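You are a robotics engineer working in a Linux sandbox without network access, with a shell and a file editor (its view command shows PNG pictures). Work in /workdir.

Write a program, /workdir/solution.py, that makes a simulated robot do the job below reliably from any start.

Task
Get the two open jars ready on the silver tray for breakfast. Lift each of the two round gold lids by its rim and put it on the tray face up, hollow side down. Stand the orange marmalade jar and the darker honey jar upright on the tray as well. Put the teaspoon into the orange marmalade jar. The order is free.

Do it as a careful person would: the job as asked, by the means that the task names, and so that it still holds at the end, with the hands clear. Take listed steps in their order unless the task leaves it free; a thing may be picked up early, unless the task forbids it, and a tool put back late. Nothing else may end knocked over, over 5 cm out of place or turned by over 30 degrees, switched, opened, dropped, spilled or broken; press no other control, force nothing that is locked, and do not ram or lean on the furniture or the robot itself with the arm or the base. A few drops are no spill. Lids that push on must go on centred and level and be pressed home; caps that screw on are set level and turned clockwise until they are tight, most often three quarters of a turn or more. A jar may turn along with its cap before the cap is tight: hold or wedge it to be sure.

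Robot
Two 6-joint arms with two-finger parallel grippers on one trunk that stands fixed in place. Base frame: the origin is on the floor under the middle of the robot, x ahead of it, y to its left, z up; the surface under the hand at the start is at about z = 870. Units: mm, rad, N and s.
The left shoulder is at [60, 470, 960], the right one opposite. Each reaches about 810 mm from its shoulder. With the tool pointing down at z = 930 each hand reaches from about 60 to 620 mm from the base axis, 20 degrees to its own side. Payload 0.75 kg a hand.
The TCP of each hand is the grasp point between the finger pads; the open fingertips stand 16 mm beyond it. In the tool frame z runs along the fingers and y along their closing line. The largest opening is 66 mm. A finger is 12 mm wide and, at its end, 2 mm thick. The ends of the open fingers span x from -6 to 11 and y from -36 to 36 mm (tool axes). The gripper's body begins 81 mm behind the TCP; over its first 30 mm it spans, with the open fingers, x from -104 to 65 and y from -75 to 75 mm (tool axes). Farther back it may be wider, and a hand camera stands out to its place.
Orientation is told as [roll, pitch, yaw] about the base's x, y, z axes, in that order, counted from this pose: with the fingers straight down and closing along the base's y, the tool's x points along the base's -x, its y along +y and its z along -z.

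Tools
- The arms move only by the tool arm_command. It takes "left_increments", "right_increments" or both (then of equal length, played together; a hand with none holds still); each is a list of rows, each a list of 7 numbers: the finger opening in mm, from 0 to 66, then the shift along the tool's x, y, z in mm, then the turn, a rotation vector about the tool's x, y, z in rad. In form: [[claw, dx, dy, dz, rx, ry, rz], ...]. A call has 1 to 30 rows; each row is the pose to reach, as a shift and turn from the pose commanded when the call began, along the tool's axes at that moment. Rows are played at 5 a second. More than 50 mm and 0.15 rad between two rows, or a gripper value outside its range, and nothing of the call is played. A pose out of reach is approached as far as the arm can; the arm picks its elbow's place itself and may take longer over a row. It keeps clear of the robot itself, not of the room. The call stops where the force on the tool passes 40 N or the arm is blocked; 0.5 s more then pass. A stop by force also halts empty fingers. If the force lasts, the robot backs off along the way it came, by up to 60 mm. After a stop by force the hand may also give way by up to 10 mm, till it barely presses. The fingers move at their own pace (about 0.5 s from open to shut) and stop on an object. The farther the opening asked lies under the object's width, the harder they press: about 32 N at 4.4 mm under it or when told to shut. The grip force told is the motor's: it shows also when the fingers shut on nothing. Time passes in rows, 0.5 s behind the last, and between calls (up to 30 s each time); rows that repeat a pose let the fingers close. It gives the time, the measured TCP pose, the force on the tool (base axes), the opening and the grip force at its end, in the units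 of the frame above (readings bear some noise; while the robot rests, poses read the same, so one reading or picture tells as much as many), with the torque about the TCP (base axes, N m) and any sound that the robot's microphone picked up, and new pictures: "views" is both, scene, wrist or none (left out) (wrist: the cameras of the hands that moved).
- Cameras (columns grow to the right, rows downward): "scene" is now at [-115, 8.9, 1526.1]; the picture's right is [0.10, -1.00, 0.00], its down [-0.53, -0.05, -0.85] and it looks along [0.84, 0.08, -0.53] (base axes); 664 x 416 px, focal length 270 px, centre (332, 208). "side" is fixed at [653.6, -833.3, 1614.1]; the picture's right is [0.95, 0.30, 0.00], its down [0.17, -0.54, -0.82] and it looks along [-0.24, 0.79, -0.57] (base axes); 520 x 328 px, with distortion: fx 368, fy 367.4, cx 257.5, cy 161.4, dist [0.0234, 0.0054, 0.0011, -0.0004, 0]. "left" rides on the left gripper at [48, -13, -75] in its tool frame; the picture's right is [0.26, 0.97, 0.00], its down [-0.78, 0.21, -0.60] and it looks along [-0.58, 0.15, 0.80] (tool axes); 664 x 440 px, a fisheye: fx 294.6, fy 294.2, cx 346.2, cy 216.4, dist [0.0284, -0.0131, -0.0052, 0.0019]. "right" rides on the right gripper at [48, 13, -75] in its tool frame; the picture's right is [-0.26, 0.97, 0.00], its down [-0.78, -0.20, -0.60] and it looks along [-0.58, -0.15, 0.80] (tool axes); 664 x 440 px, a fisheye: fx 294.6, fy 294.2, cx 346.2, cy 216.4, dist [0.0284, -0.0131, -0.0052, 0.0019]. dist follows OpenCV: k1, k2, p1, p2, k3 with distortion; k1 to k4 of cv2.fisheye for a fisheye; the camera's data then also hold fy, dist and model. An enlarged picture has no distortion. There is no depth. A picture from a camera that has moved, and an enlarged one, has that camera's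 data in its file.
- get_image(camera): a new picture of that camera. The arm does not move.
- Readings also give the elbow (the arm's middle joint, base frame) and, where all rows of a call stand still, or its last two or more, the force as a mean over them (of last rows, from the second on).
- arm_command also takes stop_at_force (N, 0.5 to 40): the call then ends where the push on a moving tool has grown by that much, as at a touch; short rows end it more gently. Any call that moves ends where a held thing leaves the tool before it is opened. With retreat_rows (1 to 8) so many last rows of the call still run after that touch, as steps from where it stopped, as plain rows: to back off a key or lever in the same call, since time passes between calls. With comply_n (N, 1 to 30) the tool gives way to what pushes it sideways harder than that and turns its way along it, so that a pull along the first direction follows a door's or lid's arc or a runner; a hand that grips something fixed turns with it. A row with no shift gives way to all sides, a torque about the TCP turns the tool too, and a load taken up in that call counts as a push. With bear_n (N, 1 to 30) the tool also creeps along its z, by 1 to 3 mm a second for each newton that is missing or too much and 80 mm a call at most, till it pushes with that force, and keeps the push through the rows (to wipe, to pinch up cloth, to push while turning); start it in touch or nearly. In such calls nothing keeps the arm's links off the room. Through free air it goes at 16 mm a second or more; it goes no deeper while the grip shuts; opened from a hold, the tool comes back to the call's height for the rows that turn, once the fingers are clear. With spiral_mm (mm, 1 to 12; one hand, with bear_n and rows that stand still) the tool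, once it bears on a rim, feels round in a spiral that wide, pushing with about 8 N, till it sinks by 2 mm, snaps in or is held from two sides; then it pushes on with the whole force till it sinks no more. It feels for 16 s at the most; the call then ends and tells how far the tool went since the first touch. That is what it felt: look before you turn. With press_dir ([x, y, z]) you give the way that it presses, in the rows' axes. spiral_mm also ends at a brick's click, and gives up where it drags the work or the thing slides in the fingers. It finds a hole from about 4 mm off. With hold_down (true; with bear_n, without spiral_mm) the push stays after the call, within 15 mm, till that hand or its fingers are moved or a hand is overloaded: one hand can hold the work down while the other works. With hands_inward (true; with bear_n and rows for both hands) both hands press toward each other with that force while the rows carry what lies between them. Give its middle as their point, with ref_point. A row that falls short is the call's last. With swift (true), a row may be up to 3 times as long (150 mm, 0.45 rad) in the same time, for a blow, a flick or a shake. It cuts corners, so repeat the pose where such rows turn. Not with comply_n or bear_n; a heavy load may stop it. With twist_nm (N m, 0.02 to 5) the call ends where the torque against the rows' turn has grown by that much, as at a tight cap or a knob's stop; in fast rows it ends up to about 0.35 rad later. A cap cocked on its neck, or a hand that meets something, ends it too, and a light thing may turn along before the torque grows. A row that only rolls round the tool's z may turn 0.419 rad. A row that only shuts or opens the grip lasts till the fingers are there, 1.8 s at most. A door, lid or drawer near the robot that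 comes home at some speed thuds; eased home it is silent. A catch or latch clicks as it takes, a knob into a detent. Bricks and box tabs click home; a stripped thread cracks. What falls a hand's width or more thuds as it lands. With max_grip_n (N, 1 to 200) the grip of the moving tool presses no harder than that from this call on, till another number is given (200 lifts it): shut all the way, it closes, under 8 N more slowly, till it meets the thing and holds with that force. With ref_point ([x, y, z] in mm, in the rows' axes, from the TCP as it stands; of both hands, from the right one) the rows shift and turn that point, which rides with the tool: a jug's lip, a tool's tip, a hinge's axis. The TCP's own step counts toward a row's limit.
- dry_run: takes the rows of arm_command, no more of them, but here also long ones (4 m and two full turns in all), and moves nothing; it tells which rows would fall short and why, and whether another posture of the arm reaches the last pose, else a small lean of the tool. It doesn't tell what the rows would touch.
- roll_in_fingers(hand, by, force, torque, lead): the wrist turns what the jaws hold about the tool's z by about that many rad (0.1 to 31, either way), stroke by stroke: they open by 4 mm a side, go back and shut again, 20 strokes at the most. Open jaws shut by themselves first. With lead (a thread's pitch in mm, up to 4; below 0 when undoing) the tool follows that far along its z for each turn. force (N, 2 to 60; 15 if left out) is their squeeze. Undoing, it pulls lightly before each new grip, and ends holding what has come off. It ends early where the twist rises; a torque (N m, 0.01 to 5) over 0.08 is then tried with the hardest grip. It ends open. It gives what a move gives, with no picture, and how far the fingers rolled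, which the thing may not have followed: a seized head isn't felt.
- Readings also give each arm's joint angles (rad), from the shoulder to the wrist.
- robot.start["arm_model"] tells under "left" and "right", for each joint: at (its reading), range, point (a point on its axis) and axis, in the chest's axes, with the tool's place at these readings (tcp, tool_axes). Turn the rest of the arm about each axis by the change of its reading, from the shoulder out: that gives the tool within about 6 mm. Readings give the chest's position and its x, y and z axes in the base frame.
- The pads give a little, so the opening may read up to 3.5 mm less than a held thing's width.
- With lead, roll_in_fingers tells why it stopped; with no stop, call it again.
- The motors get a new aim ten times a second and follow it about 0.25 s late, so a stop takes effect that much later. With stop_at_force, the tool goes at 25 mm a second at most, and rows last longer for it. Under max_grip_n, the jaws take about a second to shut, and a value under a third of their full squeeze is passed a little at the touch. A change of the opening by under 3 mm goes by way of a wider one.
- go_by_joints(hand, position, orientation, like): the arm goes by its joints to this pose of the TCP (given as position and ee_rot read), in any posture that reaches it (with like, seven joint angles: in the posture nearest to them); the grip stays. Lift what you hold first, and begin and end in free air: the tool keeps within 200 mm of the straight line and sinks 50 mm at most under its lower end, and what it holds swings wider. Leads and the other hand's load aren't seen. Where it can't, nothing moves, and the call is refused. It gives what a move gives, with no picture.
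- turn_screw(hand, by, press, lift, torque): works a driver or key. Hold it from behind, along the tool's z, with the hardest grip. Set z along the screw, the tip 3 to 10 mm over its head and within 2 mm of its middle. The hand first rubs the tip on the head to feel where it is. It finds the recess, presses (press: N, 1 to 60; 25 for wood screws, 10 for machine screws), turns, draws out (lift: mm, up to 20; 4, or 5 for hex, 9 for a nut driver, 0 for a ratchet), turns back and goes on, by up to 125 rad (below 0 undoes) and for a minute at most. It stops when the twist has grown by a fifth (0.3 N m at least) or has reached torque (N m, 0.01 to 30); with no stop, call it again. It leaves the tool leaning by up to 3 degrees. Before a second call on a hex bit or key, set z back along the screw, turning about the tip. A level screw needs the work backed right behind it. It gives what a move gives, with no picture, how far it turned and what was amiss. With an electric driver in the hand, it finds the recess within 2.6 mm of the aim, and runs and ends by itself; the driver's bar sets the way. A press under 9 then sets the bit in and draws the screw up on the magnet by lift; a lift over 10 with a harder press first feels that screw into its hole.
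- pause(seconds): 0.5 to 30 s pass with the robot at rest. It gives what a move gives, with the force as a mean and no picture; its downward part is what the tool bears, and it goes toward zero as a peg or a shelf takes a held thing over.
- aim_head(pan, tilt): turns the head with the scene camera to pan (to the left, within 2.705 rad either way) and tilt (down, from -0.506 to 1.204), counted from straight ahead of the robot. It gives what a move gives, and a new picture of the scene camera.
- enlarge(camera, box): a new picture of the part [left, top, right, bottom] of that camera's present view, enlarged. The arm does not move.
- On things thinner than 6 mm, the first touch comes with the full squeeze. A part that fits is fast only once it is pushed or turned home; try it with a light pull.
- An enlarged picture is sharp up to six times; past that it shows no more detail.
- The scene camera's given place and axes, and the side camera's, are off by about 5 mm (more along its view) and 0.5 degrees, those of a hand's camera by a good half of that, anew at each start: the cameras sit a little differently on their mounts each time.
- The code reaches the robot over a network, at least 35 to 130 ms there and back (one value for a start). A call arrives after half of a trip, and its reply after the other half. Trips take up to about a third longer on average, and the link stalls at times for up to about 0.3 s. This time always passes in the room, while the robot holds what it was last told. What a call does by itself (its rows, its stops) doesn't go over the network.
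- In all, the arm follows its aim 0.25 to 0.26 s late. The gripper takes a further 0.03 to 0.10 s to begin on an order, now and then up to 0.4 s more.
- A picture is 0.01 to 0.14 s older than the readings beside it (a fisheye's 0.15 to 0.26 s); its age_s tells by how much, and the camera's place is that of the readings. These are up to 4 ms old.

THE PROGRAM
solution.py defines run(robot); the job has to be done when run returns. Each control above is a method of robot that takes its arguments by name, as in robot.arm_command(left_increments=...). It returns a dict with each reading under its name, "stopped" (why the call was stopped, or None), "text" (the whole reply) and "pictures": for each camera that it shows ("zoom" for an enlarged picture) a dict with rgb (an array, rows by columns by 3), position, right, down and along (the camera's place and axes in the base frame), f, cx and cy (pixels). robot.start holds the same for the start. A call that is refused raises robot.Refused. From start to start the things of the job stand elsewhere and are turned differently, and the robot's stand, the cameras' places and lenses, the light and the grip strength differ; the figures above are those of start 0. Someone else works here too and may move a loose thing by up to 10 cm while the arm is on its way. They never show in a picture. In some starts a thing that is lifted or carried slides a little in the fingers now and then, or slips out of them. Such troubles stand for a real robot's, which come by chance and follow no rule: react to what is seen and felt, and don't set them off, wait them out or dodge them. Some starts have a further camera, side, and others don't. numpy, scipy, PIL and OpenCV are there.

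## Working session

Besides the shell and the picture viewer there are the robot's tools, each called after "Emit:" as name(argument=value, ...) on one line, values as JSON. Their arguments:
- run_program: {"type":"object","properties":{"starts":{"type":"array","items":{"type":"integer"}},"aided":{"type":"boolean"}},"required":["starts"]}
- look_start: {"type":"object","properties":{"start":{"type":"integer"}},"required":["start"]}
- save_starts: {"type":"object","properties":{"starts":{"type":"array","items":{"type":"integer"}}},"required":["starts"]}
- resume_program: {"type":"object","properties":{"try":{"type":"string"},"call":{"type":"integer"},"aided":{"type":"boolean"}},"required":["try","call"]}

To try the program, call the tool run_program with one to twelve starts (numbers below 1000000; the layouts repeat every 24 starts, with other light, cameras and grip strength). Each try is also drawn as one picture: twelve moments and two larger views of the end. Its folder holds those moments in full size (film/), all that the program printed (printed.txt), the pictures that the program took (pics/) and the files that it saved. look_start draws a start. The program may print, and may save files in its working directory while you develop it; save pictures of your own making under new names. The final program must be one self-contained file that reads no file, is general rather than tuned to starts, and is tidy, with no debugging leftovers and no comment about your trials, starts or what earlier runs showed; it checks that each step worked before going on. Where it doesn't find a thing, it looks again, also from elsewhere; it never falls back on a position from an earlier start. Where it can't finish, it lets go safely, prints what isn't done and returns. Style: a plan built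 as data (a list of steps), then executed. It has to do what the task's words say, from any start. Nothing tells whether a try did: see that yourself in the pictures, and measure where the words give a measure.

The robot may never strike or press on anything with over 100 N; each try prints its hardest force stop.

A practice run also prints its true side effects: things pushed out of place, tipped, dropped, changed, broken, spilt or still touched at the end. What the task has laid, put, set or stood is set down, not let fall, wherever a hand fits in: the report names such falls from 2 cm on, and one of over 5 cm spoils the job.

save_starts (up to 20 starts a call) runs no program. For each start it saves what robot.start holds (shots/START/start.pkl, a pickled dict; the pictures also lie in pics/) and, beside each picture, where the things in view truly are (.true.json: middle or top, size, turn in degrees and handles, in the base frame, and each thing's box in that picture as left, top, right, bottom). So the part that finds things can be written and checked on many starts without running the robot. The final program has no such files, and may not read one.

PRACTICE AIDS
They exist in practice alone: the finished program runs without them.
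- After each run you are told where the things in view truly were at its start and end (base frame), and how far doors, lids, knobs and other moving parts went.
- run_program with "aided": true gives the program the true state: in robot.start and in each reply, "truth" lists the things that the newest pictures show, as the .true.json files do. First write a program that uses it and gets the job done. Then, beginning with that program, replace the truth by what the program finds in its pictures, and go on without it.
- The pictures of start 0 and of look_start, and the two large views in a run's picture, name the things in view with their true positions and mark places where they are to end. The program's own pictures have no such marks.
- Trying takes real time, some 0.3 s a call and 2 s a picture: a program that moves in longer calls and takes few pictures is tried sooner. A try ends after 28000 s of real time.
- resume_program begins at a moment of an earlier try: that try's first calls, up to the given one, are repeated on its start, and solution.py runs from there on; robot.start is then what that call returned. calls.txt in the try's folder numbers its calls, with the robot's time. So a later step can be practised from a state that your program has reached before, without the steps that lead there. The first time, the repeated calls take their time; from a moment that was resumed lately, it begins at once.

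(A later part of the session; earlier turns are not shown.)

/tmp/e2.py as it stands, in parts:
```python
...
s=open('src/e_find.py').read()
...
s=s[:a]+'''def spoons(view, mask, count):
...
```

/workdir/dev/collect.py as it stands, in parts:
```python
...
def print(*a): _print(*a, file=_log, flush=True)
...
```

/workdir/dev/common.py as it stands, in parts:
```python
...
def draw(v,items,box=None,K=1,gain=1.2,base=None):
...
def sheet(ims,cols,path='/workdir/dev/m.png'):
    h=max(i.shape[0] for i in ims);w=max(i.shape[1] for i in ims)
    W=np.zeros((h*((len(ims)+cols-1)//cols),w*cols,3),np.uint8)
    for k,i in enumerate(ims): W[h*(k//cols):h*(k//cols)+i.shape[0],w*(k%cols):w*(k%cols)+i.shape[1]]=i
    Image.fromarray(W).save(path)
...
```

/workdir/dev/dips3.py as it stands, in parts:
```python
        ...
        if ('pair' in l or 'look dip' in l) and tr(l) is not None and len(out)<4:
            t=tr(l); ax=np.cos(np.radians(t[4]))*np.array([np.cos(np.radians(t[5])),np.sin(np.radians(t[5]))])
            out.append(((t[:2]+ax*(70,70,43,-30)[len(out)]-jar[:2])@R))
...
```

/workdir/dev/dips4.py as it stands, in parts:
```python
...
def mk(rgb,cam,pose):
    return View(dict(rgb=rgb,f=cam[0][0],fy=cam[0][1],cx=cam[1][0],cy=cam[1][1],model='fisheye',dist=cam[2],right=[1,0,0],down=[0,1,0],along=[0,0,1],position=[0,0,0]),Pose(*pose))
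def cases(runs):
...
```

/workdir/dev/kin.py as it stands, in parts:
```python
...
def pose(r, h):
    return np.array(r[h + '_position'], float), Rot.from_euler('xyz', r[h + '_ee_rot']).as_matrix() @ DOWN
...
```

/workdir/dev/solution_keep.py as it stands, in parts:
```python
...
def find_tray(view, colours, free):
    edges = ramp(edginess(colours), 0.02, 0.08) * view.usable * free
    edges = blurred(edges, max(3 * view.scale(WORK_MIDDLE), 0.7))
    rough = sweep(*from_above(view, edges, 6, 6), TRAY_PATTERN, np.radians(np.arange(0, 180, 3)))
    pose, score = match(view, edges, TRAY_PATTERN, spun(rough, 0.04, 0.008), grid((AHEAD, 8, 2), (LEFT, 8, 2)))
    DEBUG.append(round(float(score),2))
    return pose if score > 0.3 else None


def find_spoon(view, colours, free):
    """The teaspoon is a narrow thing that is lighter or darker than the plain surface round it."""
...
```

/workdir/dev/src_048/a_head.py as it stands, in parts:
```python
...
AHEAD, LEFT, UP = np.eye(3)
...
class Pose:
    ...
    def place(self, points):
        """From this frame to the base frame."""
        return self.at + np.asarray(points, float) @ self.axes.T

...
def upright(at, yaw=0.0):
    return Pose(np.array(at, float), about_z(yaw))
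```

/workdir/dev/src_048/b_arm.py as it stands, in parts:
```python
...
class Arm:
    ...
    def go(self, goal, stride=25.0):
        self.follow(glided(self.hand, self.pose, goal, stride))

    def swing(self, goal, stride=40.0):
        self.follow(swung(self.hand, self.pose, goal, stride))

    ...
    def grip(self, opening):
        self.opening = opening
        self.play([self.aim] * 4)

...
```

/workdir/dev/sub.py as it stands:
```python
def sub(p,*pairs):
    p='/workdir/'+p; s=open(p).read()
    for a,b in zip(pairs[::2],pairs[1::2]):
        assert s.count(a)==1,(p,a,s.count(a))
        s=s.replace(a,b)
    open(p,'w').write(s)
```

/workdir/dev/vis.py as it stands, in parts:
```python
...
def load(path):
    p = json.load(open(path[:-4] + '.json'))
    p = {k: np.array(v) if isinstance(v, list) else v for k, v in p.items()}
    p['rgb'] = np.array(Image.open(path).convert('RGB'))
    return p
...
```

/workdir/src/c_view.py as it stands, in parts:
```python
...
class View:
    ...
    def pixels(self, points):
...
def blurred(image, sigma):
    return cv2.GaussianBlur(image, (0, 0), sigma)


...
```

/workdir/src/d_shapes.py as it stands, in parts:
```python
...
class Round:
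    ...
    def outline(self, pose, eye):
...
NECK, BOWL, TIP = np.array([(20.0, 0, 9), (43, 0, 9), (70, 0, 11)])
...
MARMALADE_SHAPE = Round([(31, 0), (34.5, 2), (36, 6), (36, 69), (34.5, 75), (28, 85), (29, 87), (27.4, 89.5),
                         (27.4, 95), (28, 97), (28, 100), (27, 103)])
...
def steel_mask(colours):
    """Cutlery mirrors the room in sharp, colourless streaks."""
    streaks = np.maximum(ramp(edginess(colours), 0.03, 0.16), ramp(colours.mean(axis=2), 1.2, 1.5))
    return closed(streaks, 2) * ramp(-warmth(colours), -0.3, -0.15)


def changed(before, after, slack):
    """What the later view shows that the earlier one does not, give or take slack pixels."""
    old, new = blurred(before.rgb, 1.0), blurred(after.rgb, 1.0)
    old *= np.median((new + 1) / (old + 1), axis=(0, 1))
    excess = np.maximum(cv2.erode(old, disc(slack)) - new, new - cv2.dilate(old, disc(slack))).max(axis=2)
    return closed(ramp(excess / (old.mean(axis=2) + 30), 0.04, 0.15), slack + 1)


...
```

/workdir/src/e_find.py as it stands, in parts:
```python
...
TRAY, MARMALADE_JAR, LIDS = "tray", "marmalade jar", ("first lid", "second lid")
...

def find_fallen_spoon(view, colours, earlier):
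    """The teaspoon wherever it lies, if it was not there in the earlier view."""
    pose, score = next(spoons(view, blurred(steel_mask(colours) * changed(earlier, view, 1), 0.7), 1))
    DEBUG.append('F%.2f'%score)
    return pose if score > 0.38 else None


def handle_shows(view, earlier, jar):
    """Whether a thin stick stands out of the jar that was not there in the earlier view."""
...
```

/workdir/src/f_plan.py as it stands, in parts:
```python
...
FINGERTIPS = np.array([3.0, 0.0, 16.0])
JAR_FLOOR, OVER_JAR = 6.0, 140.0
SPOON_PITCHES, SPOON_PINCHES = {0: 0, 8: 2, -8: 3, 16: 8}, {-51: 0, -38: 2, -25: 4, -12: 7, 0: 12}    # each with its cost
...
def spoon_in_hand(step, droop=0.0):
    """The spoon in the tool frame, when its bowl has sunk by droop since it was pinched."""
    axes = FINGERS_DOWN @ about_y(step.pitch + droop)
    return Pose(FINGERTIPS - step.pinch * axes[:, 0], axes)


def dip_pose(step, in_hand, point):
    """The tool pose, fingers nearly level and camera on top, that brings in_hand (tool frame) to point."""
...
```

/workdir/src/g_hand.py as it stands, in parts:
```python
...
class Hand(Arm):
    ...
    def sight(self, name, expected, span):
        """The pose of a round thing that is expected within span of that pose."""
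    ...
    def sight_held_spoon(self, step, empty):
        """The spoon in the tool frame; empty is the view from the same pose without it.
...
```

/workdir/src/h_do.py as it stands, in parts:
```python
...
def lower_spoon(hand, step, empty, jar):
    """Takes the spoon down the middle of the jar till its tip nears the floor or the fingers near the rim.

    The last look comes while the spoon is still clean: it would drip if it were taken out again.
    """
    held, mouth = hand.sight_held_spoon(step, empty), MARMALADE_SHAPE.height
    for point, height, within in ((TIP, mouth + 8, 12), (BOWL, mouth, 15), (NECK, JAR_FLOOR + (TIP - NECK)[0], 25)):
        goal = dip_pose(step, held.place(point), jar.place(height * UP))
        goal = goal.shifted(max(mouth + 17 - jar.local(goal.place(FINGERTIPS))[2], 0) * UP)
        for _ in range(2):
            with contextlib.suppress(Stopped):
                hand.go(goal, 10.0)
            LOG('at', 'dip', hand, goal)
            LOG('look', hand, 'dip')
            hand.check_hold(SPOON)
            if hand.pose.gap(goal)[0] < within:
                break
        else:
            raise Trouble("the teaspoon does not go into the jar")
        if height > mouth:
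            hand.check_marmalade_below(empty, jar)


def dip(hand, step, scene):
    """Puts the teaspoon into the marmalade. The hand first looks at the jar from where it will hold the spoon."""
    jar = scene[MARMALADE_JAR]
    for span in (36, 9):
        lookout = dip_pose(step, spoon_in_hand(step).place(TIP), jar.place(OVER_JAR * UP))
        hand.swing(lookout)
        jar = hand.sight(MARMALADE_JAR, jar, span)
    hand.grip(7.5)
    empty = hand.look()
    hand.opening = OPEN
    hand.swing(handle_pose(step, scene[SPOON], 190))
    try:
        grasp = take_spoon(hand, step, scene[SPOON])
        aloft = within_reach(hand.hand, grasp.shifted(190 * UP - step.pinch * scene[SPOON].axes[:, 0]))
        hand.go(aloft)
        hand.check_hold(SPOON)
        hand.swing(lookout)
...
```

```bash
cd /workdir && python - <<'E'
import glob,re,os
from PIL import Image
W=Image.new('RGB',(1200,900))
for i,t in enumerate('047_start77 050_start101 050_start99 048_start90'.split()):
    L=open('runs/%s/log.txt'%t).read().split('\n')
    k=[j for j,l in enumerate(L) if ' pair' in l][-1]
    cs=[int(l.split()[0]) for l in L[k:] if 'look dip' in l or 'below' in l]
    fs=[f for f in ['runs/%s/v%03d.jpg'%(t,c) for c in cs] if os.path.exists(f)]
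    print(t,fs)
    for j,f in enumerate(fs[:3]): W.paste(Image.open(f).crop((220,220,440,440)).resize((300,300),Image.LANCZOS),(i*300,j*300))
W.save('dev/m.png')
E
```

```text
047_start77 ['runs/047_start77/v182.jpg']
050_start101 ['runs/050_start101/v158.jpg']
050_start99 ['runs/050_start99/v212.jpg']
048_start90 ['runs/048_start90/v209.jpg']
```

View /workdir/dev/m.png

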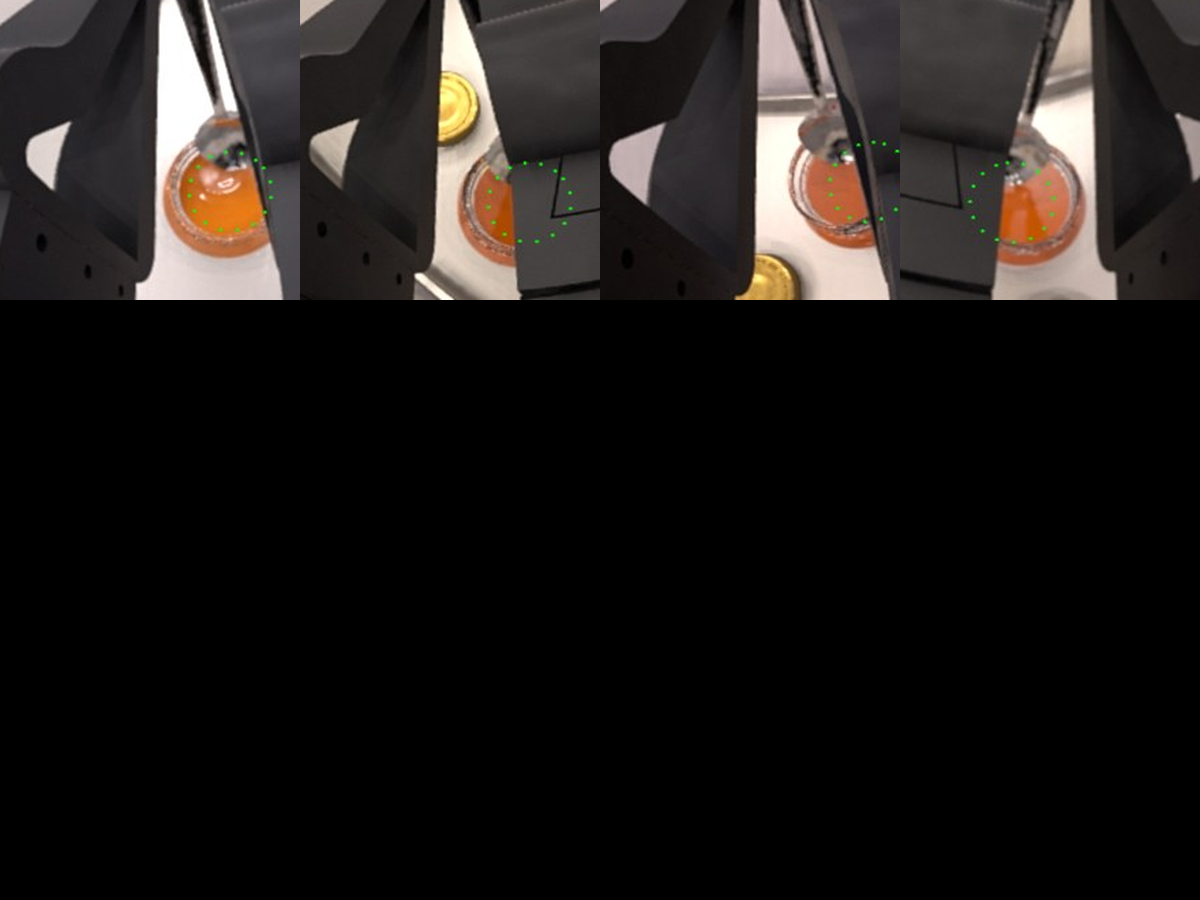

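```bash
cd /workdir && cat > dev/dips6.py <<'E'
__name__='x'
exec(open('/workdir/dev/dips4.py').read())
ims=[]
for c in cases(['047','048','050']):
    if c['tag'] not in '047_start77 050_start101 050_start99 048_start90'.split(): continue
    r='/workdir/runs/'+c['tag']; f=sorted(glob.glob(r+'/s[0-9]*.pkl'))[-1]; S=pickle.load(open(f,'rb'))
    v=mk(cv2.imdecode(S['rgb'],1),S['cam'],S['view']); p=Pose(*S['found']); u=v.pixels(p.place(70*UP))
    for w in (v,c['a'],c['b']):
        ims.append(draw(w,[(MARMALADE_SHAPE.outline(p,w.pose.at)[0][::2],(0,255,0))],(u[0]-75,u[1]-75,150,150),2))
    n=int(f[-7:-4]); m=int(sorted(glob.glob(r+'/p[0-9]*.pkl'))[-1][-7:-4])
    print(c['tag'])
    for l in open(r+'/joints.txt'):
        k=int(l.split()[0])
        if n-4<=k<=n+1 or m-1<=k<=m+3: print('  ',l.strip()[:110])
sheet([ims[i*3+j] for j in range(3) for i in range(4)],4)
E
python dev/dips6.py
```

```text
047_start77
   155 r n39 q   761   454  1221     3   136  2965 | lag    -2     4    20     3     0    -6 | z 1124.6 F [-14.4 
   157 r n 2 q   762   425  1225    -8   164  2971 | lag    -4    44     1    -8     1     0 | z 1136.8 F [22.5 -
   159 r n 4 q   762   424  1229    -7   164  2973 | lag    -4    43     5    -7     1     1 | z 1135.4 F [17.2 -
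   179 r n40 q   760   431  1221    -2   164  2968 | lag     0    50    -3    -2     9    -3 | z 1134.4 F [19.6  
   181 r n 6 q   758   419  1335     2    60  2970 | lag    -2    49    -4     2     8     2 | z 1106.7 F [22.5  
   183 r n 7 q   756   423  1447     1   -58  2974 | lag     6     8     0     1     3     3 | z 1072.9 F [3.  0.
048_start90
   171 l n39 q  -438   275  1485    -1    41 -2973 | lag     1     3     6    -1     4    -1 | z 1130.2 F [0.6 1.
   173 l n 2 q  -451   240  1529    -1    46 -2969 | lag     1    40     3    -1    -1     4 | z 1129.4 F [18.8 -
   175 l n 4 q  -452   238  1531    -3    53 -2970 | lag     0    38     5    -3     6     2 | z 1128.2 F [13.5  
   208 l n 6 q  -452   271  1598     1   -54 -2972 | lag     1     7     0     1     7     1 | z 1096.2 F [-0.9 -
   210 l n 7 q  -445   280  1700     0  -166 -2977 | lag    -6     5     0     0     8    -5 | z 1064.3 F [ 2.5 -
050_start101
   130 r n39 q   739   272  1494    -3    41  2970 | lag    -5     5     8    -3     6    -2 | z 1127.7 F [-5.7  
   132 r n 2 q   746   254  1491    -3    69  2969 | lag    -1    41    15    -3    -2    -1 | z 1135.3 F [ 1.8  
   134 r n 4 q   746   254  1484    -4    79  2967 | lag     0    41     8    -4     8    -2 | z 1136.8 F [ 1.2 -
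   155 r n40 q   744   257  1487     3    72  2969 | lag     3    45    -3     3     9    -2 | z 1134.9 F [18.   
   157 r n 6 q   748   285  1554     2   -20  2969 | lag     0     7    -2     2    12     0 | z 1102.6 F [ 2.5 -
   159 r n 7 q   739   294  1658    -2  -140  2955 | lag     4     9    -3    -2     5   -15 | z 1070.3 F [1.6 3.
050_start99
   189 r n39 q   283   236  1555     0    24 -2971 | lag    -2     5     2     0     7     0 | z 1123.8 F [-2.4 -
   191 r n 3 q   329   221  1566     3    23 -2971 | lag    -2    45    -5     3     2     1 | z 1127.8 F [19.5  
   193 r n 4 q   329   220  1572     0    19 -2970 | lag    -1    44     1     0    -1     2 | z 1126.1 F [14.7  
   209 r n33 q   326   216  1575     2    21 -2969 | lag     2     4     3     2     2     2 | z 1127.0 F [3.2 0.
   211 r n 6 q   330   201  1684     3   -70 -2968 | lag     4    42    -4     3    11     1 | z 1100.6 F [19.2  
   213 r n 7 q   334   224  1774     1  -183 -2970 | lag    -2     7    -4     1     9    -3 | z 1066.6 F [ 3.8 -
```

View /workdir/dev/m.png

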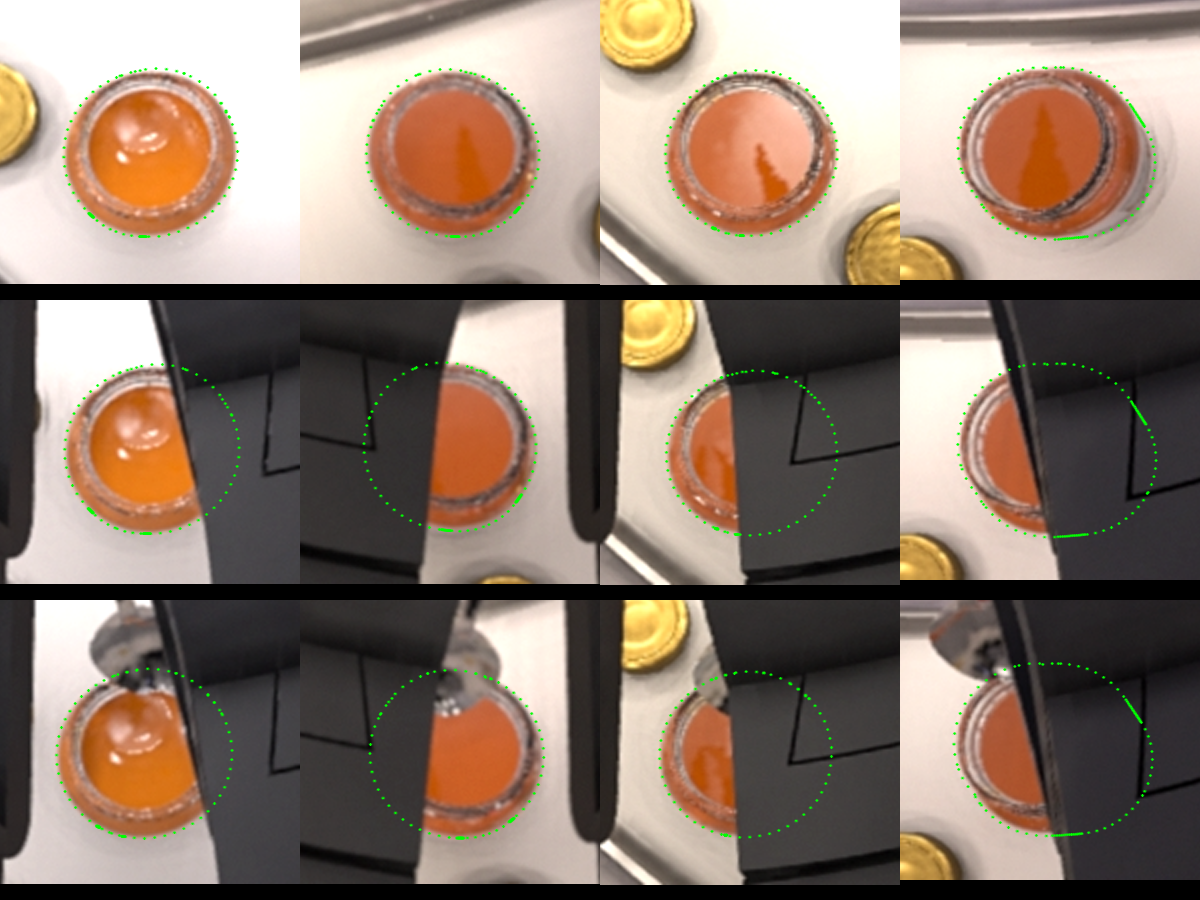

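```bash
cd /workdir && sed -i 's|t=tr(l); ax=np.cos(np.radians(t\[4\]))\*|t=tr(l); ax=np.clip(np.cos(np.radians(t[4]))/max(abs(np.cos(np.radians(t[5])-b)),0.15),-.5,.5)*|' dev/dips3.py && python dev/dips3.py 038 039 045 047 048 050
```

```text
59 apparent tilt mean [ 0.1 -0.3] sd [ 2.1  2.3] spoon tilt 74.62711864406779 2.4556976645796382
radial  0 mean 7.4 sd 6.0 max 37.6 const twist left pitch roll spoontilt [ 6.4  1.4  1.3 -0.1  0.5  1.4] resid 4.9
radial  1 mean 2.2 sd 7.6 max 41.5 const twist left pitch roll spoontilt [ 4.   1.2 -2.4 -0.9 -0.2 -0.4] resid 7.1
radial  2 mean 1.0 sd 6.7 max 35.5 const twist left pitch roll spoontilt [ 2.9  1.1 -2.5 -1.1 -0.2 -0.4] resid 6.1
radial  3 mean 11.8 sd 9.0 max 44.6 const twist left pitch roll spoontilt [13.7  1.3 -2.4 -2.4 -0.3 -1.3] resid 6.2
lateral 0 mean 0.2 sd 4.5 max 19.8 const twist left pitch roll spoontilt [-5.   0.   6.6 -0.7  0.3 -0.2] resid 3.0
lateral 1 mean 1.3 sd 6.2 max 25.2 const twist left pitch roll spoontilt [-6.2 -0.2  9.1 -0.8 -0.4 -0.2] resid 4.1
lateral 2 mean 1.0 sd 6.1 max 16.9 const twist left pitch roll spoontilt [-6.2 -0.7  8.6 -0.6 -0.8 -0. ] resid 4.0
lateral 3 mean 2.5 sd 13.1 max 30.6 const twist left pitch roll spoontilt [-7.   6.3  9.9  0.3 -2.6  0.3] resid 8.0
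```

```bash
cd /workdir && cp -r src dev/src_051 && python - <<'E'
exec(open('dev/sub.py').read())
sub('src/h_do.py','''def dip(hand, step, scene):
    """Puts the teaspoon into the marmalade. The hand first looks at the jar from where it will hold the spoon."""
    jar = scene[MARMALADE_JAR]
    for span in (36, 9):
        lookout = dip_pose(step, spoon_in_hand(step).place(TIP), jar.place(OVER_JAR * UP))
        hand.swing(lookout)
        jar = hand.sight(MARMALADE_JAR, jar, span)
    hand.grip(7.5)
''','''def rehearse_dip(hand, step, jar):
    """Looks at the jar with the empty hand, last from where it will pass the bowl through the mouth; returns its pose."""
    for point, height, span in ((TIP, OVER_JAR, 36), (BOWL, MOUTH, 12)):
        hand.swing(dip_pose(step, spoon_in_hand(step).place(point), jar.place(height * UP)))
        jar = hand.sight(MARMALADE_JAR, jar, span)
    return upright(jar.place(MOUTH * UP) - MOUTH * UP)


def dip(hand, step, scene):
    """Puts the teaspoon into the marmalade, or back on the counter if that cannot be done."""
    jar = rehearse_dip(hand, step, scene[MARMALADE_JAR])
    lookout = dip_pose(step, spoon_in_hand(step).place(TIP), jar.place(OVER_JAR * UP))
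    hand.go(lookout, 15.0)
    hand.grip(7.5)
''','''    held, mouth = hand.sight_held_spoon(step, empty), MARMALADE_SHAPE.height
    for point, height, within in ((TIP, mouth + 8, 12), (BOWL, mouth, 15),''','''    held = hand.sight_held_spoon(step, empty)
    for point, height, within in ((TIP, MOUTH + 8, 12), (BOWL, MOUTH, 15),''','max(mouth + 17','max(MOUTH + 17','if height > mouth:','if height > MOUTH:')
sub('src/f_plan.py','JAR_FLOOR, OVER_JAR = 6.0, 140.0','JAR_FLOOR, MOUTH, OVER_JAR = 6.0, MARMALADE_SHAPE.height, 140.0')
sub('src/e_find.py' if 'def find_fallen_spoon' in open('src/e_find.py').read() else 'src/d_shapes.py','''blurred(steel_mask(colours) * changed(earlier, view, 1), 0.7), 1))''','''blurred(steel_mask(colours) * changed(earlier, view, 1) * view.usable, 0.7), 1))''','score > 0.38 else None\n\n\ndef handle','score > 0.3 else None\n\n\ndef handle')
E
sh dev/build.sh; grep -n "mouth" src/*.py
```

```text
src/h_do.py:128:    """Looks at the jar with the empty hand, last from where it will pass the bowl through the mouth; returns its pose."""
```

Emit:
run_program(starts=[111,99,101,95,114,115,116,117,118,119,120,121], aided=true)

```text
start 111: the program ran to its end; ended at 360 s after 195 calls; force stops 0; side effects: none; picture: runs/052_start111/film.png
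truly, at the start (base frame, mm): lid middle [470.0, 477.0, 877.0], turned -180.0 degrees; baking tray middle [560.0, 217.0, 879.0], turned -90.0 degrees; lid middle [470.0, -43.0, 877.0], turned -180.0 degrees; honey jar middle [601.0, -125.0, 918.0], turned -55.0 degrees; orange marmalade jar middle [689.0, 482.0, 921.0], turned -39.0 degrees; teaspoon middle [339.0, 337.0, 877.0], turned 58.0 degrees
truly, at the end (base frame, mm): lid middle [533.0, 245.0, 881.0], turned 153.0 degrees; baking tray middle [560.0, 217.0, 879.0], turned -90.0 degrees; lid middle [533.0, 107.0, 881.0], turned -166.0 degrees; honey jar middle [624.0, 158.0, 922.0], turned -4.0 degrees; orange marmalade jar middle [610.0, 318.0, 925.0], turned -57.0 degrees; teaspoon middle [618.0, 315.0, 944.0], turned 132.0 degrees; hob power key middle [399.0, -875.0, 874.0], slid to -0.0 (shut 0.0, open 2.0); hob minus key middle [399.0, -915.0, 874.0], slid to -0.0 (shut 0.0, open 2.0)
truly, parts that move: hob power key slides from 0 (shut) to 2 (open) mm: -0 at the start, -0 to -0 on the way, -0 at the end; hob minus key slides from 0 (shut) to 2 (open) mm: -0 at the start, -0 to -0 on the way, -0 at the end; island upper wide drawer slides from 0 (shut) to 430 (open) mm: 0 at the start, 0 to 0 on the way, 0 at the end
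Lids and jars are on the tray, the teaspoon is in the marmalade.

start 99: the program ran to its end; ended at 388 s after 202 calls; force stops 0; side effects: none; picture: runs/052_start99/film.png
truly, at the start (base frame, mm): lid middle [470.0, -39.0, 877.0], turned -180.0 degrees; baking tray middle [560.0, -299.0, 879.0], turned -90.0 degrees; lid middle [470.0, -559.0, 877.0], turned -180.0 degrees; honey jar middle [740.0, -561.0, 918.0], turned -34.0 degrees; orange marmalade jar middle [627.0, 76.0, 921.0], turned 118.0 degrees; teaspoon middle [310.0, -279.0, 877.0], turned 61.0 degrees
truly, at the end (base frame, mm): lid middle [536.0, -191.0, 881.0], turned 164.0 degrees; baking tray middle [560.0, -299.0, 879.0], turned -90.0 degrees; lid middle [518.0, -380.0, 881.0], turned -157.0 degrees; honey jar middle [613.0, -416.0, 922.0], turned -19.0 degrees; orange marmalade jar middle [610.0, -270.0, 925.0], turned 65.0 degrees; teaspoon middle [620.0, -273.0, 945.0], turned 152.0 degrees
truly, parts that move: island upper wide drawer slides from 0 (shut) to 430 (open) mm: 0 at the start, 0 to 0 on the way, 0 at the end
Lids and jars are on the tray, the teaspoon is in the marmalade.

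start 101: the program ran to its end; ended at 316 s after 169 calls; force stops 0; side effects: none; picture: runs/052_start101/film.png
truly, at the start (base frame, mm): lid middle [470.0, 205.0, 877.0], turned 180.0 degrees; baking tray middle [560.0, -55.0, 879.0], turned -90.0 degrees; lid middle [470.0, -315.0, 877.0], turned 180.0 degrees; honey jar middle [584.0, -445.0, 918.0], turned 123.0 degrees; orange marmalade jar middle [624.0, 350.0, 921.0], turned -155.0 degrees; teaspoon middle [327.0, -49.0, 877.0], turned 44.0 degrees
truly, at the end (base frame, mm): lid middle [534.0, 25.0, 881.0], turned 168.0 degrees; baking tray middle [560.0, -55.0, 879.0], turned -90.0 degrees; lid middle [511.0, -168.0, 881.0], turned -167.0 degrees; honey jar middle [613.0, -165.0, 922.0], turned 146.0 degrees; orange marmalade jar middle [509.0, -76.0, 925.0], turned 168.0 degrees; teaspoon middle [516.0, -72.0, 944.0], turned -122.0 degrees; hob power key middle [399.0, -875.0, 874.0], slid to -0.0 (shut 0.0, open 2.0); hob minus key middle [399.0, -915.0, 874.0], slid to -0.0 (shut 0.0, open 2.0)
truly, parts that move: hob power key slides from 0 (shut) to 2 (open) mm: -0 at the start, -0 to -0 on the way, -0 at the end; hob minus key slides from 0 (shut) to 2 (open) mm: -0 at the start, -0 to -0 on the way, -0 at the end; island upper wide drawer slides from 0 (shut) to 430 (open) mm: 0 at the start, 0 to 0 on the way, 0 at the end
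Lids and jars are on the tray, the teaspoon is in the marmalade.

start 95: the program ran to its end; ended at 335 s after 167 calls; force stops 0; side effects: none; picture: runs/052_start95/film.png
truly, at the start (base frame, mm): lid middle [470.0, 149.0, 877.0], turned 180.0 degrees; baking tray middle [586.0, -125.0, 879.0], turned 3.0 degrees; lid middle [470.0, -371.0, 877.0], turned 180.0 degrees; honey jar middle [667.0, -487.0, 918.0], turned -66.0 degrees; orange marmalade jar middle [706.0, 170.0, 921.0], turned 79.0 degrees; teaspoon middle [338.0, 113.0, 877.0], turned -152.0 degrees
truly, at the end (base frame, mm): lid middle [469.0, -77.0, 881.0], turned 165.0 degrees; baking tray middle [587.0, -125.0, 879.0], turned 3.0 degrees; lid middle [502.0, -159.0, 881.0], turned -158.0 degrees; honey jar middle [621.0, -164.0, 922.0], turned -34.0 degrees; orange marmalade jar middle [548.0, -54.0, 925.0], turned 56.0 degrees; teaspoon middle [555.0, -56.0, 944.0], turned 177.0 degrees; hob power key middle [399.0, -875.0, 874.0], slid to -0.0 (shut 0.0, open 2.0); hob minus key middle [399.0, -915.0, 874.0], slid to -0.0 (shut 0.0, open 2.0)
truly, parts that move: hob power key slides from 0 (shut) to 2 (open) mm: -0 at the start, -0 to -0 on the way, -0 at the end; hob minus key slides from 0 (shut) to 2 (open) mm: -0 at the start, -0 to -0 on the way, -0 at the end; island upper wide drawer slides from 0 (shut) to 430 (open) mm: 0 at the start, 0 to 0 on the way, 0 at the end
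Lids and jars are on the tray, the teaspoon is in the marmalade.

start 114: the program ran to its end; ended at 319 s after 175 calls; force stops 0; side effects: none; picture: runs/052_start114/film.png
truly, at the start (base frame, mm): lid middle [470.0, 405.0, 877.0], turned -180.0 degrees; baking tray middle [560.0, 145.0, 879.0], turned -90.0 degrees; lid middle [470.0, -115.0, 877.0], turned -180.0 degrees; honey jar middle [585.0, -166.0, 918.0], turned 41.0 degrees; orange marmalade jar middle [568.0, 417.0, 921.0], turned 58.0 degrees; teaspoon middle [328.0, 232.0, 877.0], turned 17.0 degrees
truly, at the end (base frame, mm): lid middle [505.0, 171.0, 881.0], turned 155.0 degrees; baking tray middle [560.0, 145.0, 879.0], turned -90.0 degrees; lid middle [507.0, 35.0, 881.0], turned -173.0 degrees; honey jar middle [586.0, 30.0, 922.0], turned 55.0 degrees; orange marmalade jar middle [605.0, 227.0, 925.0], turned 42.0 degrees; teaspoon middle [612.0, 226.0, 943.0], turned 135.0 degrees; hob power key middle [399.0, -875.0, 874.0], slid to -0.0 (shut 0.0, open 2.0); hob minus key middle [399.0, -915.0, 874.0], slid to -0.0 (shut 0.0, open 2.0)
truly, parts that move: hob power key slides from 0 (shut) to 2 (open) mm: -0 at the start, -0 to -0 on the way, -0 at the end; hob minus key slides from 0 (shut) to 2 (open) mm: -0 at the start, -0 to -0 on the way, -0 at the end; island upper wide drawer slides from 0 (shut) to 430 (open) mm: 0 at the start, 0 to 0 on the way, 0 at the end
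Lids and jars are on the tray, the teaspoon is in the marmalade.

start 115: the program ran to its end; ended at 424 s after 228 calls; force stops 0; side effects: none; picture: runs/052_start115/film.png
truly, at the start (base frame, mm): lid middle [470.0, 390.0, 877.0], turned -180.0 degrees; baking tray middle [591.0, 104.0, 879.0], turned 0.0 degrees; lid middle [470.0, -130.0, 877.0], turned -180.0 degrees; honey jar middle [547.0, -251.0, 918.0], turned 58.0 degrees; orange marmalade jar middle [572.0, 347.0, 921.0], turned -107.0 degrees; teaspoon middle [344.0, 84.0, 877.0], turned -86.0 degrees
truly, at the end (base frame, mm): lid middle [478.0, 145.0, 881.0], turned 150.0 degrees; baking tray middle [591.0, 104.0, 879.0], turned 0.0 degrees; lid middle [480.0, 47.0, 881.0], turned -172.0 degrees; honey jar middle [563.0, 43.0, 922.0], turned 83.0 degrees; orange marmalade jar middle [634.0, 147.0, 925.0], turned -122.0 degrees; teaspoon middle [641.0, 145.0, 943.0], turned 178.0 degrees; hob power key middle [399.0, -825.0, 874.0], slid to -0.0 (shut 0.0, open 2.0); hob minus key middle [399.0, -865.0, 874.0], slid to -0.0 (shut 0.0, open 2.0)
truly, parts that move: hob power key slides from 0 (shut) to 2 (open) mm: -0 at the start, -0 to -0 on the way, -0 at the end; hob minus key slides from 0 (shut) to 2 (open) mm: -0 at the start, -0 to -0 on the way, -0 at the end; hob plus key slides from 0 (shut) to 2 (open) mm: -0 at the start, -0 to -0 on the way, -0 at the end; island upper wide drawer slides from 0 (shut) to 430 (open) mm: 0 at the start, 0 to 0 on the way, 0 at the end
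Lids and jars are on the tray, the teaspoon is in the marmalade.

start 116: the program ran to its end; ended at 358 s after 198 calls; force stops 1, the hardest at 43 N; side effects: none; picture: runs/052_start116/film.png
truly, at the start (base frame, mm): lid middle [470.0, 402.0, 877.0], turned -180.0 degrees; baking tray middle [543.0, 131.0, 879.0], turned 3.0 degrees; lid middle [470.0, -118.0, 877.0], turned -180.0 degrees; honey jar middle [555.0, -164.0, 918.0], turned -79.0 degrees; orange marmalade jar middle [661.0, 397.0, 921.0], turned 60.0 degrees; teaspoon middle [345.0, 365.0, 877.0], turned 63.0 degrees
truly, at the end (base frame, mm): lid middle [452.0, 149.0, 881.0], turned 150.0 degrees; baking tray middle [543.0, 131.0, 879.0], turned 3.0 degrees; lid middle [434.0, 73.0, 881.0], turned -165.0 degrees; honey jar middle [513.0, 77.0, 922.0], turned -60.0 degrees; orange marmalade jar middle [594.0, 167.0, 925.0], turned 46.0 degrees; teaspoon middle [601.0, 163.0, 944.0], turned 120.0 degrees; hob power key middle [399.0, -875.0, 874.0], slid to -0.0 (shut 0.0, open 2.0); hob minus key middle [399.0, -915.0, 874.0], slid to -0.0 (shut 0.0, open 2.0)
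truly, parts that move: hob power key slides from 0 (shut) to 2 (open) mm: -0 at the start, -0 to -0 on the way, -0 at the end; hob minus key slides from 0 (shut) to 2 (open) mm: -0 at the start, -0 to -0 on the way, -0 at the end; island upper wide drawer slides from 0 (shut) to 430 (open) mm: 0 at the start, 0 to 0 on the way, 0 at the end
Lids and jars are on the tray, the teaspoon is in the marmalade.

start 117: the program ran to its end; ended at 357 s after 191 calls; force stops 0; side effects: none; picture: runs/052_start117/film.png
truly, at the start (base frame, mm): lid middle [505.0, 310.0, 877.0], turned -180.0 degrees; baking tray middle [595.0, 50.0, 879.0], turned -90.0 degrees; lid middle [505.0, -210.0, 877.0], turned -180.0 degrees; honey jar middle [746.0, -308.0, 918.0], turned -29.0 degrees; orange marmalade jar middle [596.0, 424.0, 921.0], turned -50.0 degrees; teaspoon middle [405.0, 68.0, 877.0], turned 115.0 degrees
truly, at the end (base frame, mm): lid middle [570.0, 73.0, 881.0], turned 163.0 degrees; baking tray middle [595.0, 50.0, 879.0], turned -90.0 degrees; lid middle [540.0, -61.0, 881.0], turned -170.0 degrees; honey jar middle [637.0, -65.0, 922.0], turned -8.0 degrees; orange marmalade jar middle [656.0, 133.0, 925.0], turned -74.0 degrees; teaspoon middle [658.0, 125.0, 944.0], turned 123.0 degrees; hob power key middle [399.0, -875.0, 874.0], slid to -0.0 (shut 0.0, open 2.0); hob minus key middle [399.0, -915.0, 874.0], slid to -0.0 (shut 0.0, open 2.0)
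truly, parts that move: hob power key slides from 0 (shut) to 2 (open) mm: -0 at the start, -0 to -0 on the way, -0 at the end; hob minus key slides from 0 (shut) to 2 (open) mm: -0 at the start, -0 to -0 on the way, -0 at the end; island upper wide drawer slides from 0 (shut) to 430 (open) mm: 0 at the start, 0 to 0 on the way, 0 at the end
Lids and jars are on the tray, the teaspoon is in the marmalade.

start 118: the program ran to its end; ended at 339 s after 177 calls; force stops 0; side effects: none; picture: runs/052_start118/film.png
truly, at the start (base frame, mm): lid middle [470.0, 361.0, 877.0], turned -180.0 degrees; baking tray middle [560.0, 101.0, 879.0], turned -90.0 degrees; lid middle [470.0, -159.0, 877.0], turned -180.0 degrees; honey jar middle [695.0, -215.0, 918.0], turned -108.0 degrees; orange marmalade jar middle [714.0, 420.0, 921.0], turned -158.0 degrees; teaspoon middle [357.0, 38.0, 877.0], turned -55.0 degrees; hob power key middle [399.0, -675.0, 874.0], slid to -0.0 (shut 0.0, open 2.0); hob minus key middle [399.0, -715.0, 874.0], slid to -0.0 (shut 0.0, open 2.0); hob plus key middle [399.0, -755.0, 874.0], slid to -0.0 (shut 0.0, open 2.0)
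truly, at the end (base frame, mm): lid middle [542.0, 182.0, 881.0], turned 172.0 degrees; baking tray middle [560.0, 101.0, 879.0], turned -90.0 degrees; lid middle [503.0, -9.0, 881.0], turned -171.0 degrees; honey jar middle [600.0, -12.0, 922.0], turned -90.0 degrees; orange marmalade jar middle [614.0, 114.0, 925.0], turned 169.0 degrees; teaspoon middle [624.0, 113.0, 944.0], turned 120.0 degrees; hob power key middle [399.0, -675.0, 874.0], slid to -0.0 (shut 0.0, open 2.0); hob minus key middle [399.0, -715.0, 874.0], slid to -0.0 (shut 0.0, open 2.0); hob plus key middle [399.0, -755.0, 874.0], slid to -0.0 (shut 0.0, open 2.0); hob one zone key middle [399.0, -815.0, 874.0], slid to -0.0 (shut 0.0, open 2.0); hob two zone key middle [399.0, -855.0, 874.0], slid to -0.0 (shut 0.0, open 2.0); hob three zone key middle [399.0, -895.0, 874.0], slid to -0.0 (shut 0.0, open 2.0)
truly, parts that move: hob power key slides from 0 (shut) to 2 (open) mm: -0 at the start, -0 to -0 on the way, -0 at the end; hob minus key slides from 0 (shut) to 2 (open) mm: -0 at the start, -0 to -0 on the way, -0 at the end; hob plus key slides from 0 (shut) to 2 (open) mm: -0 at the start, -0 to -0 on the way, -0 at the end; hob one zone key slides from 0 (shut) to 2 (open) mm: -0 at the start, -0 to -0 on the way, -0 at the end; hob two zone key slides from 0 (shut) to 2 (open) mm: -0 at the start, -0 to -0 on the way, -0 at the end; hob three zone key slides from 0 (shut) to 2 (open) mm: -0 at the start, -0 to -0 on the way, -0 at the end; island upper wide drawer slides from 0 (shut) to 430 (open) mm: 0 at the start, 0 to 0 on the way, 0 at the end
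Lids and jars are on the tray, the teaspoon is in the marmalade.

start 119: the program ran to its end; ended at 415 s after 216 calls; force stops 0; side effects: none; picture: runs/052_start119/film.png
truly, at the start (base frame, mm): lid middle [470.0, 149.0, 877.0], turned -180.0 degrees; baking tray middle [586.0, -125.0, 879.0], turned 3.0 degrees; lid middle [470.0, -371.0, 877.0], turned -180.0 degrees; honey jar middle [667.0, -487.0, 918.0], turned -66.0 degrees; orange marmalade jar middle [706.0, 170.0, 921.0], turned 79.0 degrees; teaspoon middle [338.0, 113.0, 877.0], turned -152.0 degrees
truly, at the end (base frame, mm): lid middle [473.0, -79.0, 881.0], turned 165.0 degrees; baking tray middle [586.0, -125.0, 879.0], turned 3.0 degrees; lid middle [499.0, -155.0, 881.0], turned -158.0 degrees; honey jar middle [607.0, -158.0, 922.0], turned -37.0 degrees; orange marmalade jar middle [555.0, -69.0, 925.0], turned 59.0 degrees; teaspoon middle [574.0, -20.0, 881.0], turned 179.0 degrees; hob power key middle [399.0, -875.0, 874.0], slid to -0.0 (shut 0.0, open 2.0); hob minus key middle [399.0, -915.0, 874.0], slid to -0.0 (shut 0.0, open 2.0)
truly, parts that move: hob power key slides from 0 (shut) to 2 (open) mm: -0 at the start, -0 to -0 on the way, -0 at the end; hob minus key slides from 0 (shut) to 2 (open) mm: -0 at the start, -0 to -0 on the way, -0 at the end; island upper wide drawer slides from 0 (shut) to 430 (open) mm: 0 at the start, 0 to 0 on the way, 0 at the end
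Not done: teaspoon

start 120: the program ran to its end; ended at 317 s after 174 calls; force stops 0; side effects: none; picture: runs/052_start120/film.png
truly, at the start (base frame, mm): lid middle [470.0, 356.0, 877.0], turned -180.0 degrees; baking tray middle [560.0, 96.0, 879.0], turned -90.0 degrees; lid middle [470.0, -164.0, 877.0], turned -180.0 degrees; honey jar middle [660.0, -283.0, 918.0], turned -17.0 degrees; orange marmalade jar middle [702.0, 359.0, 921.0], turned 30.0 degrees; teaspoon middle [361.0, 286.0, 877.0], turned -111.0 degrees; hob power key middle [399.0, -775.0, 874.0], slid to -0.0 (shut 0.0, open 2.0)
truly, at the end (base frame, mm): lid middle [533.0, 125.0, 881.0], turned 159.0 degrees; baking tray middle [560.0, 96.0, 879.0], turned -90.0 degrees; lid middle [500.0, -17.0, 881.0], turned -171.0 degrees; honey jar middle [591.0, -22.0, 922.0], turned 6.0 degrees; orange marmalade jar middle [617.0, 183.0, 925.0], turned 13.0 degrees; teaspoon middle [625.0, 191.0, 946.0], turned -133.0 degrees; hob power key middle [399.0, -775.0, 874.0], slid to -0.0 (shut 0.0, open 2.0); hob minus key middle [399.0, -815.0, 874.0], slid to -0.0 (shut 0.0, open 2.0); hob plus key middle [399.0, -855.0, 874.0], slid to -0.0 (shut 0.0, open 2.0); hob one zone key middle [399.0, -915.0, 874.0], slid to -0.0 (shut 0.0, open 2.0)
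truly, parts that move: hob power key slides from 0 (shut) to 2 (open) mm: -0 at the start, -0 to -0 on the way, -0 at the end; hob minus key slides from 0 (shut) to 2 (open) mm: -0 at the start, -0 to -0 on the way, -0 at the end; hob plus key slides from 0 (shut) to 2 (open) mm: -0 at the start, -0 to -0 on the way, -0 at the end; hob one zone key slides from 0 (shut) to 2 (open) mm: -0 at the start, -0 to -0 on the way, -0 at the end; island upper wide drawer slides from 0 (shut) to 430 (open) mm: 0 at the start, 0 to 0 on the way, 0 at the end
Lids and jars are on the tray, the teaspoon is in the marmalade.

start 121: the program ran to its end; ended at 309 s after 164 calls; force stops 0; side effects: none; picture: runs/052_start121/film.png
truly, at the start (base frame, mm): lid middle [470.0, 274.0, 877.0], turned -180.0 degrees; baking tray middle [560.0, 14.0, 879.0], turned -90.0 degrees; lid middle [470.0, -246.0, 877.0], turned -180.0 degrees; honey jar middle [619.0, -357.0, 918.0], turned 115.0 degrees; orange marmalade jar middle [709.0, 302.0, 921.0], turned -144.0 degrees; teaspoon middle [325.0, 20.0, 877.0], turned -54.0 degrees
truly, at the end (base frame, mm): lid middle [501.0, 123.0, 881.0], turned 167.0 degrees; baking tray middle [560.0, 14.0, 879.0], turned -90.0 degrees; lid middle [531.0, -67.0, 881.0], turned -167.0 degrees; honey jar middle [617.0, -99.0, 922.0], turned 139.0 degrees; orange marmalade jar middle [566.0, 27.0, 925.0], turned -171.0 degrees; teaspoon middle [570.0, 21.0, 944.0], turned 101.0 degrees; hob power key middle [399.0, -775.0, 874.0], slid to -0.0 (shut 0.0, open 2.0); hob minus key middle [399.0, -815.0, 874.0], slid to -0.0 (shut 0.0, open 2.0); hob plus key middle [399.0, -855.0, 874.0], slid to -0.0 (shut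 0.0, open 2.0); hob one zone key middle [399.0, -915.0, 874.0], slid to -0.0 (shut 0.0, open 2.0)
truly, parts that move: hob power key slides from 0 (shut) to 2 (open) mm: -0 at the start, -0 to -0 on the way, -0 at the end; hob minus key slides from 0 (shut) to 2 (open) mm: -0 at the start, -0 to -0 on the way, -0 at the end; hob plus key slides from 0 (shut) to 2 (open) mm: -0 at the start, -0 to -0 on the way, -0 at the end; hob one zone key slides from 0 (shut) to 2 (open) mm: -0 at the start, -0 to -0 on the way, -0 at the end; island upper wide drawer slides from 0 (shut) to 430 (open) mm: 0 at the start, 0 to 0 on the way, 0 at the end
Lids and jars are on the tray, the teaspoon is in the marmalade.
```

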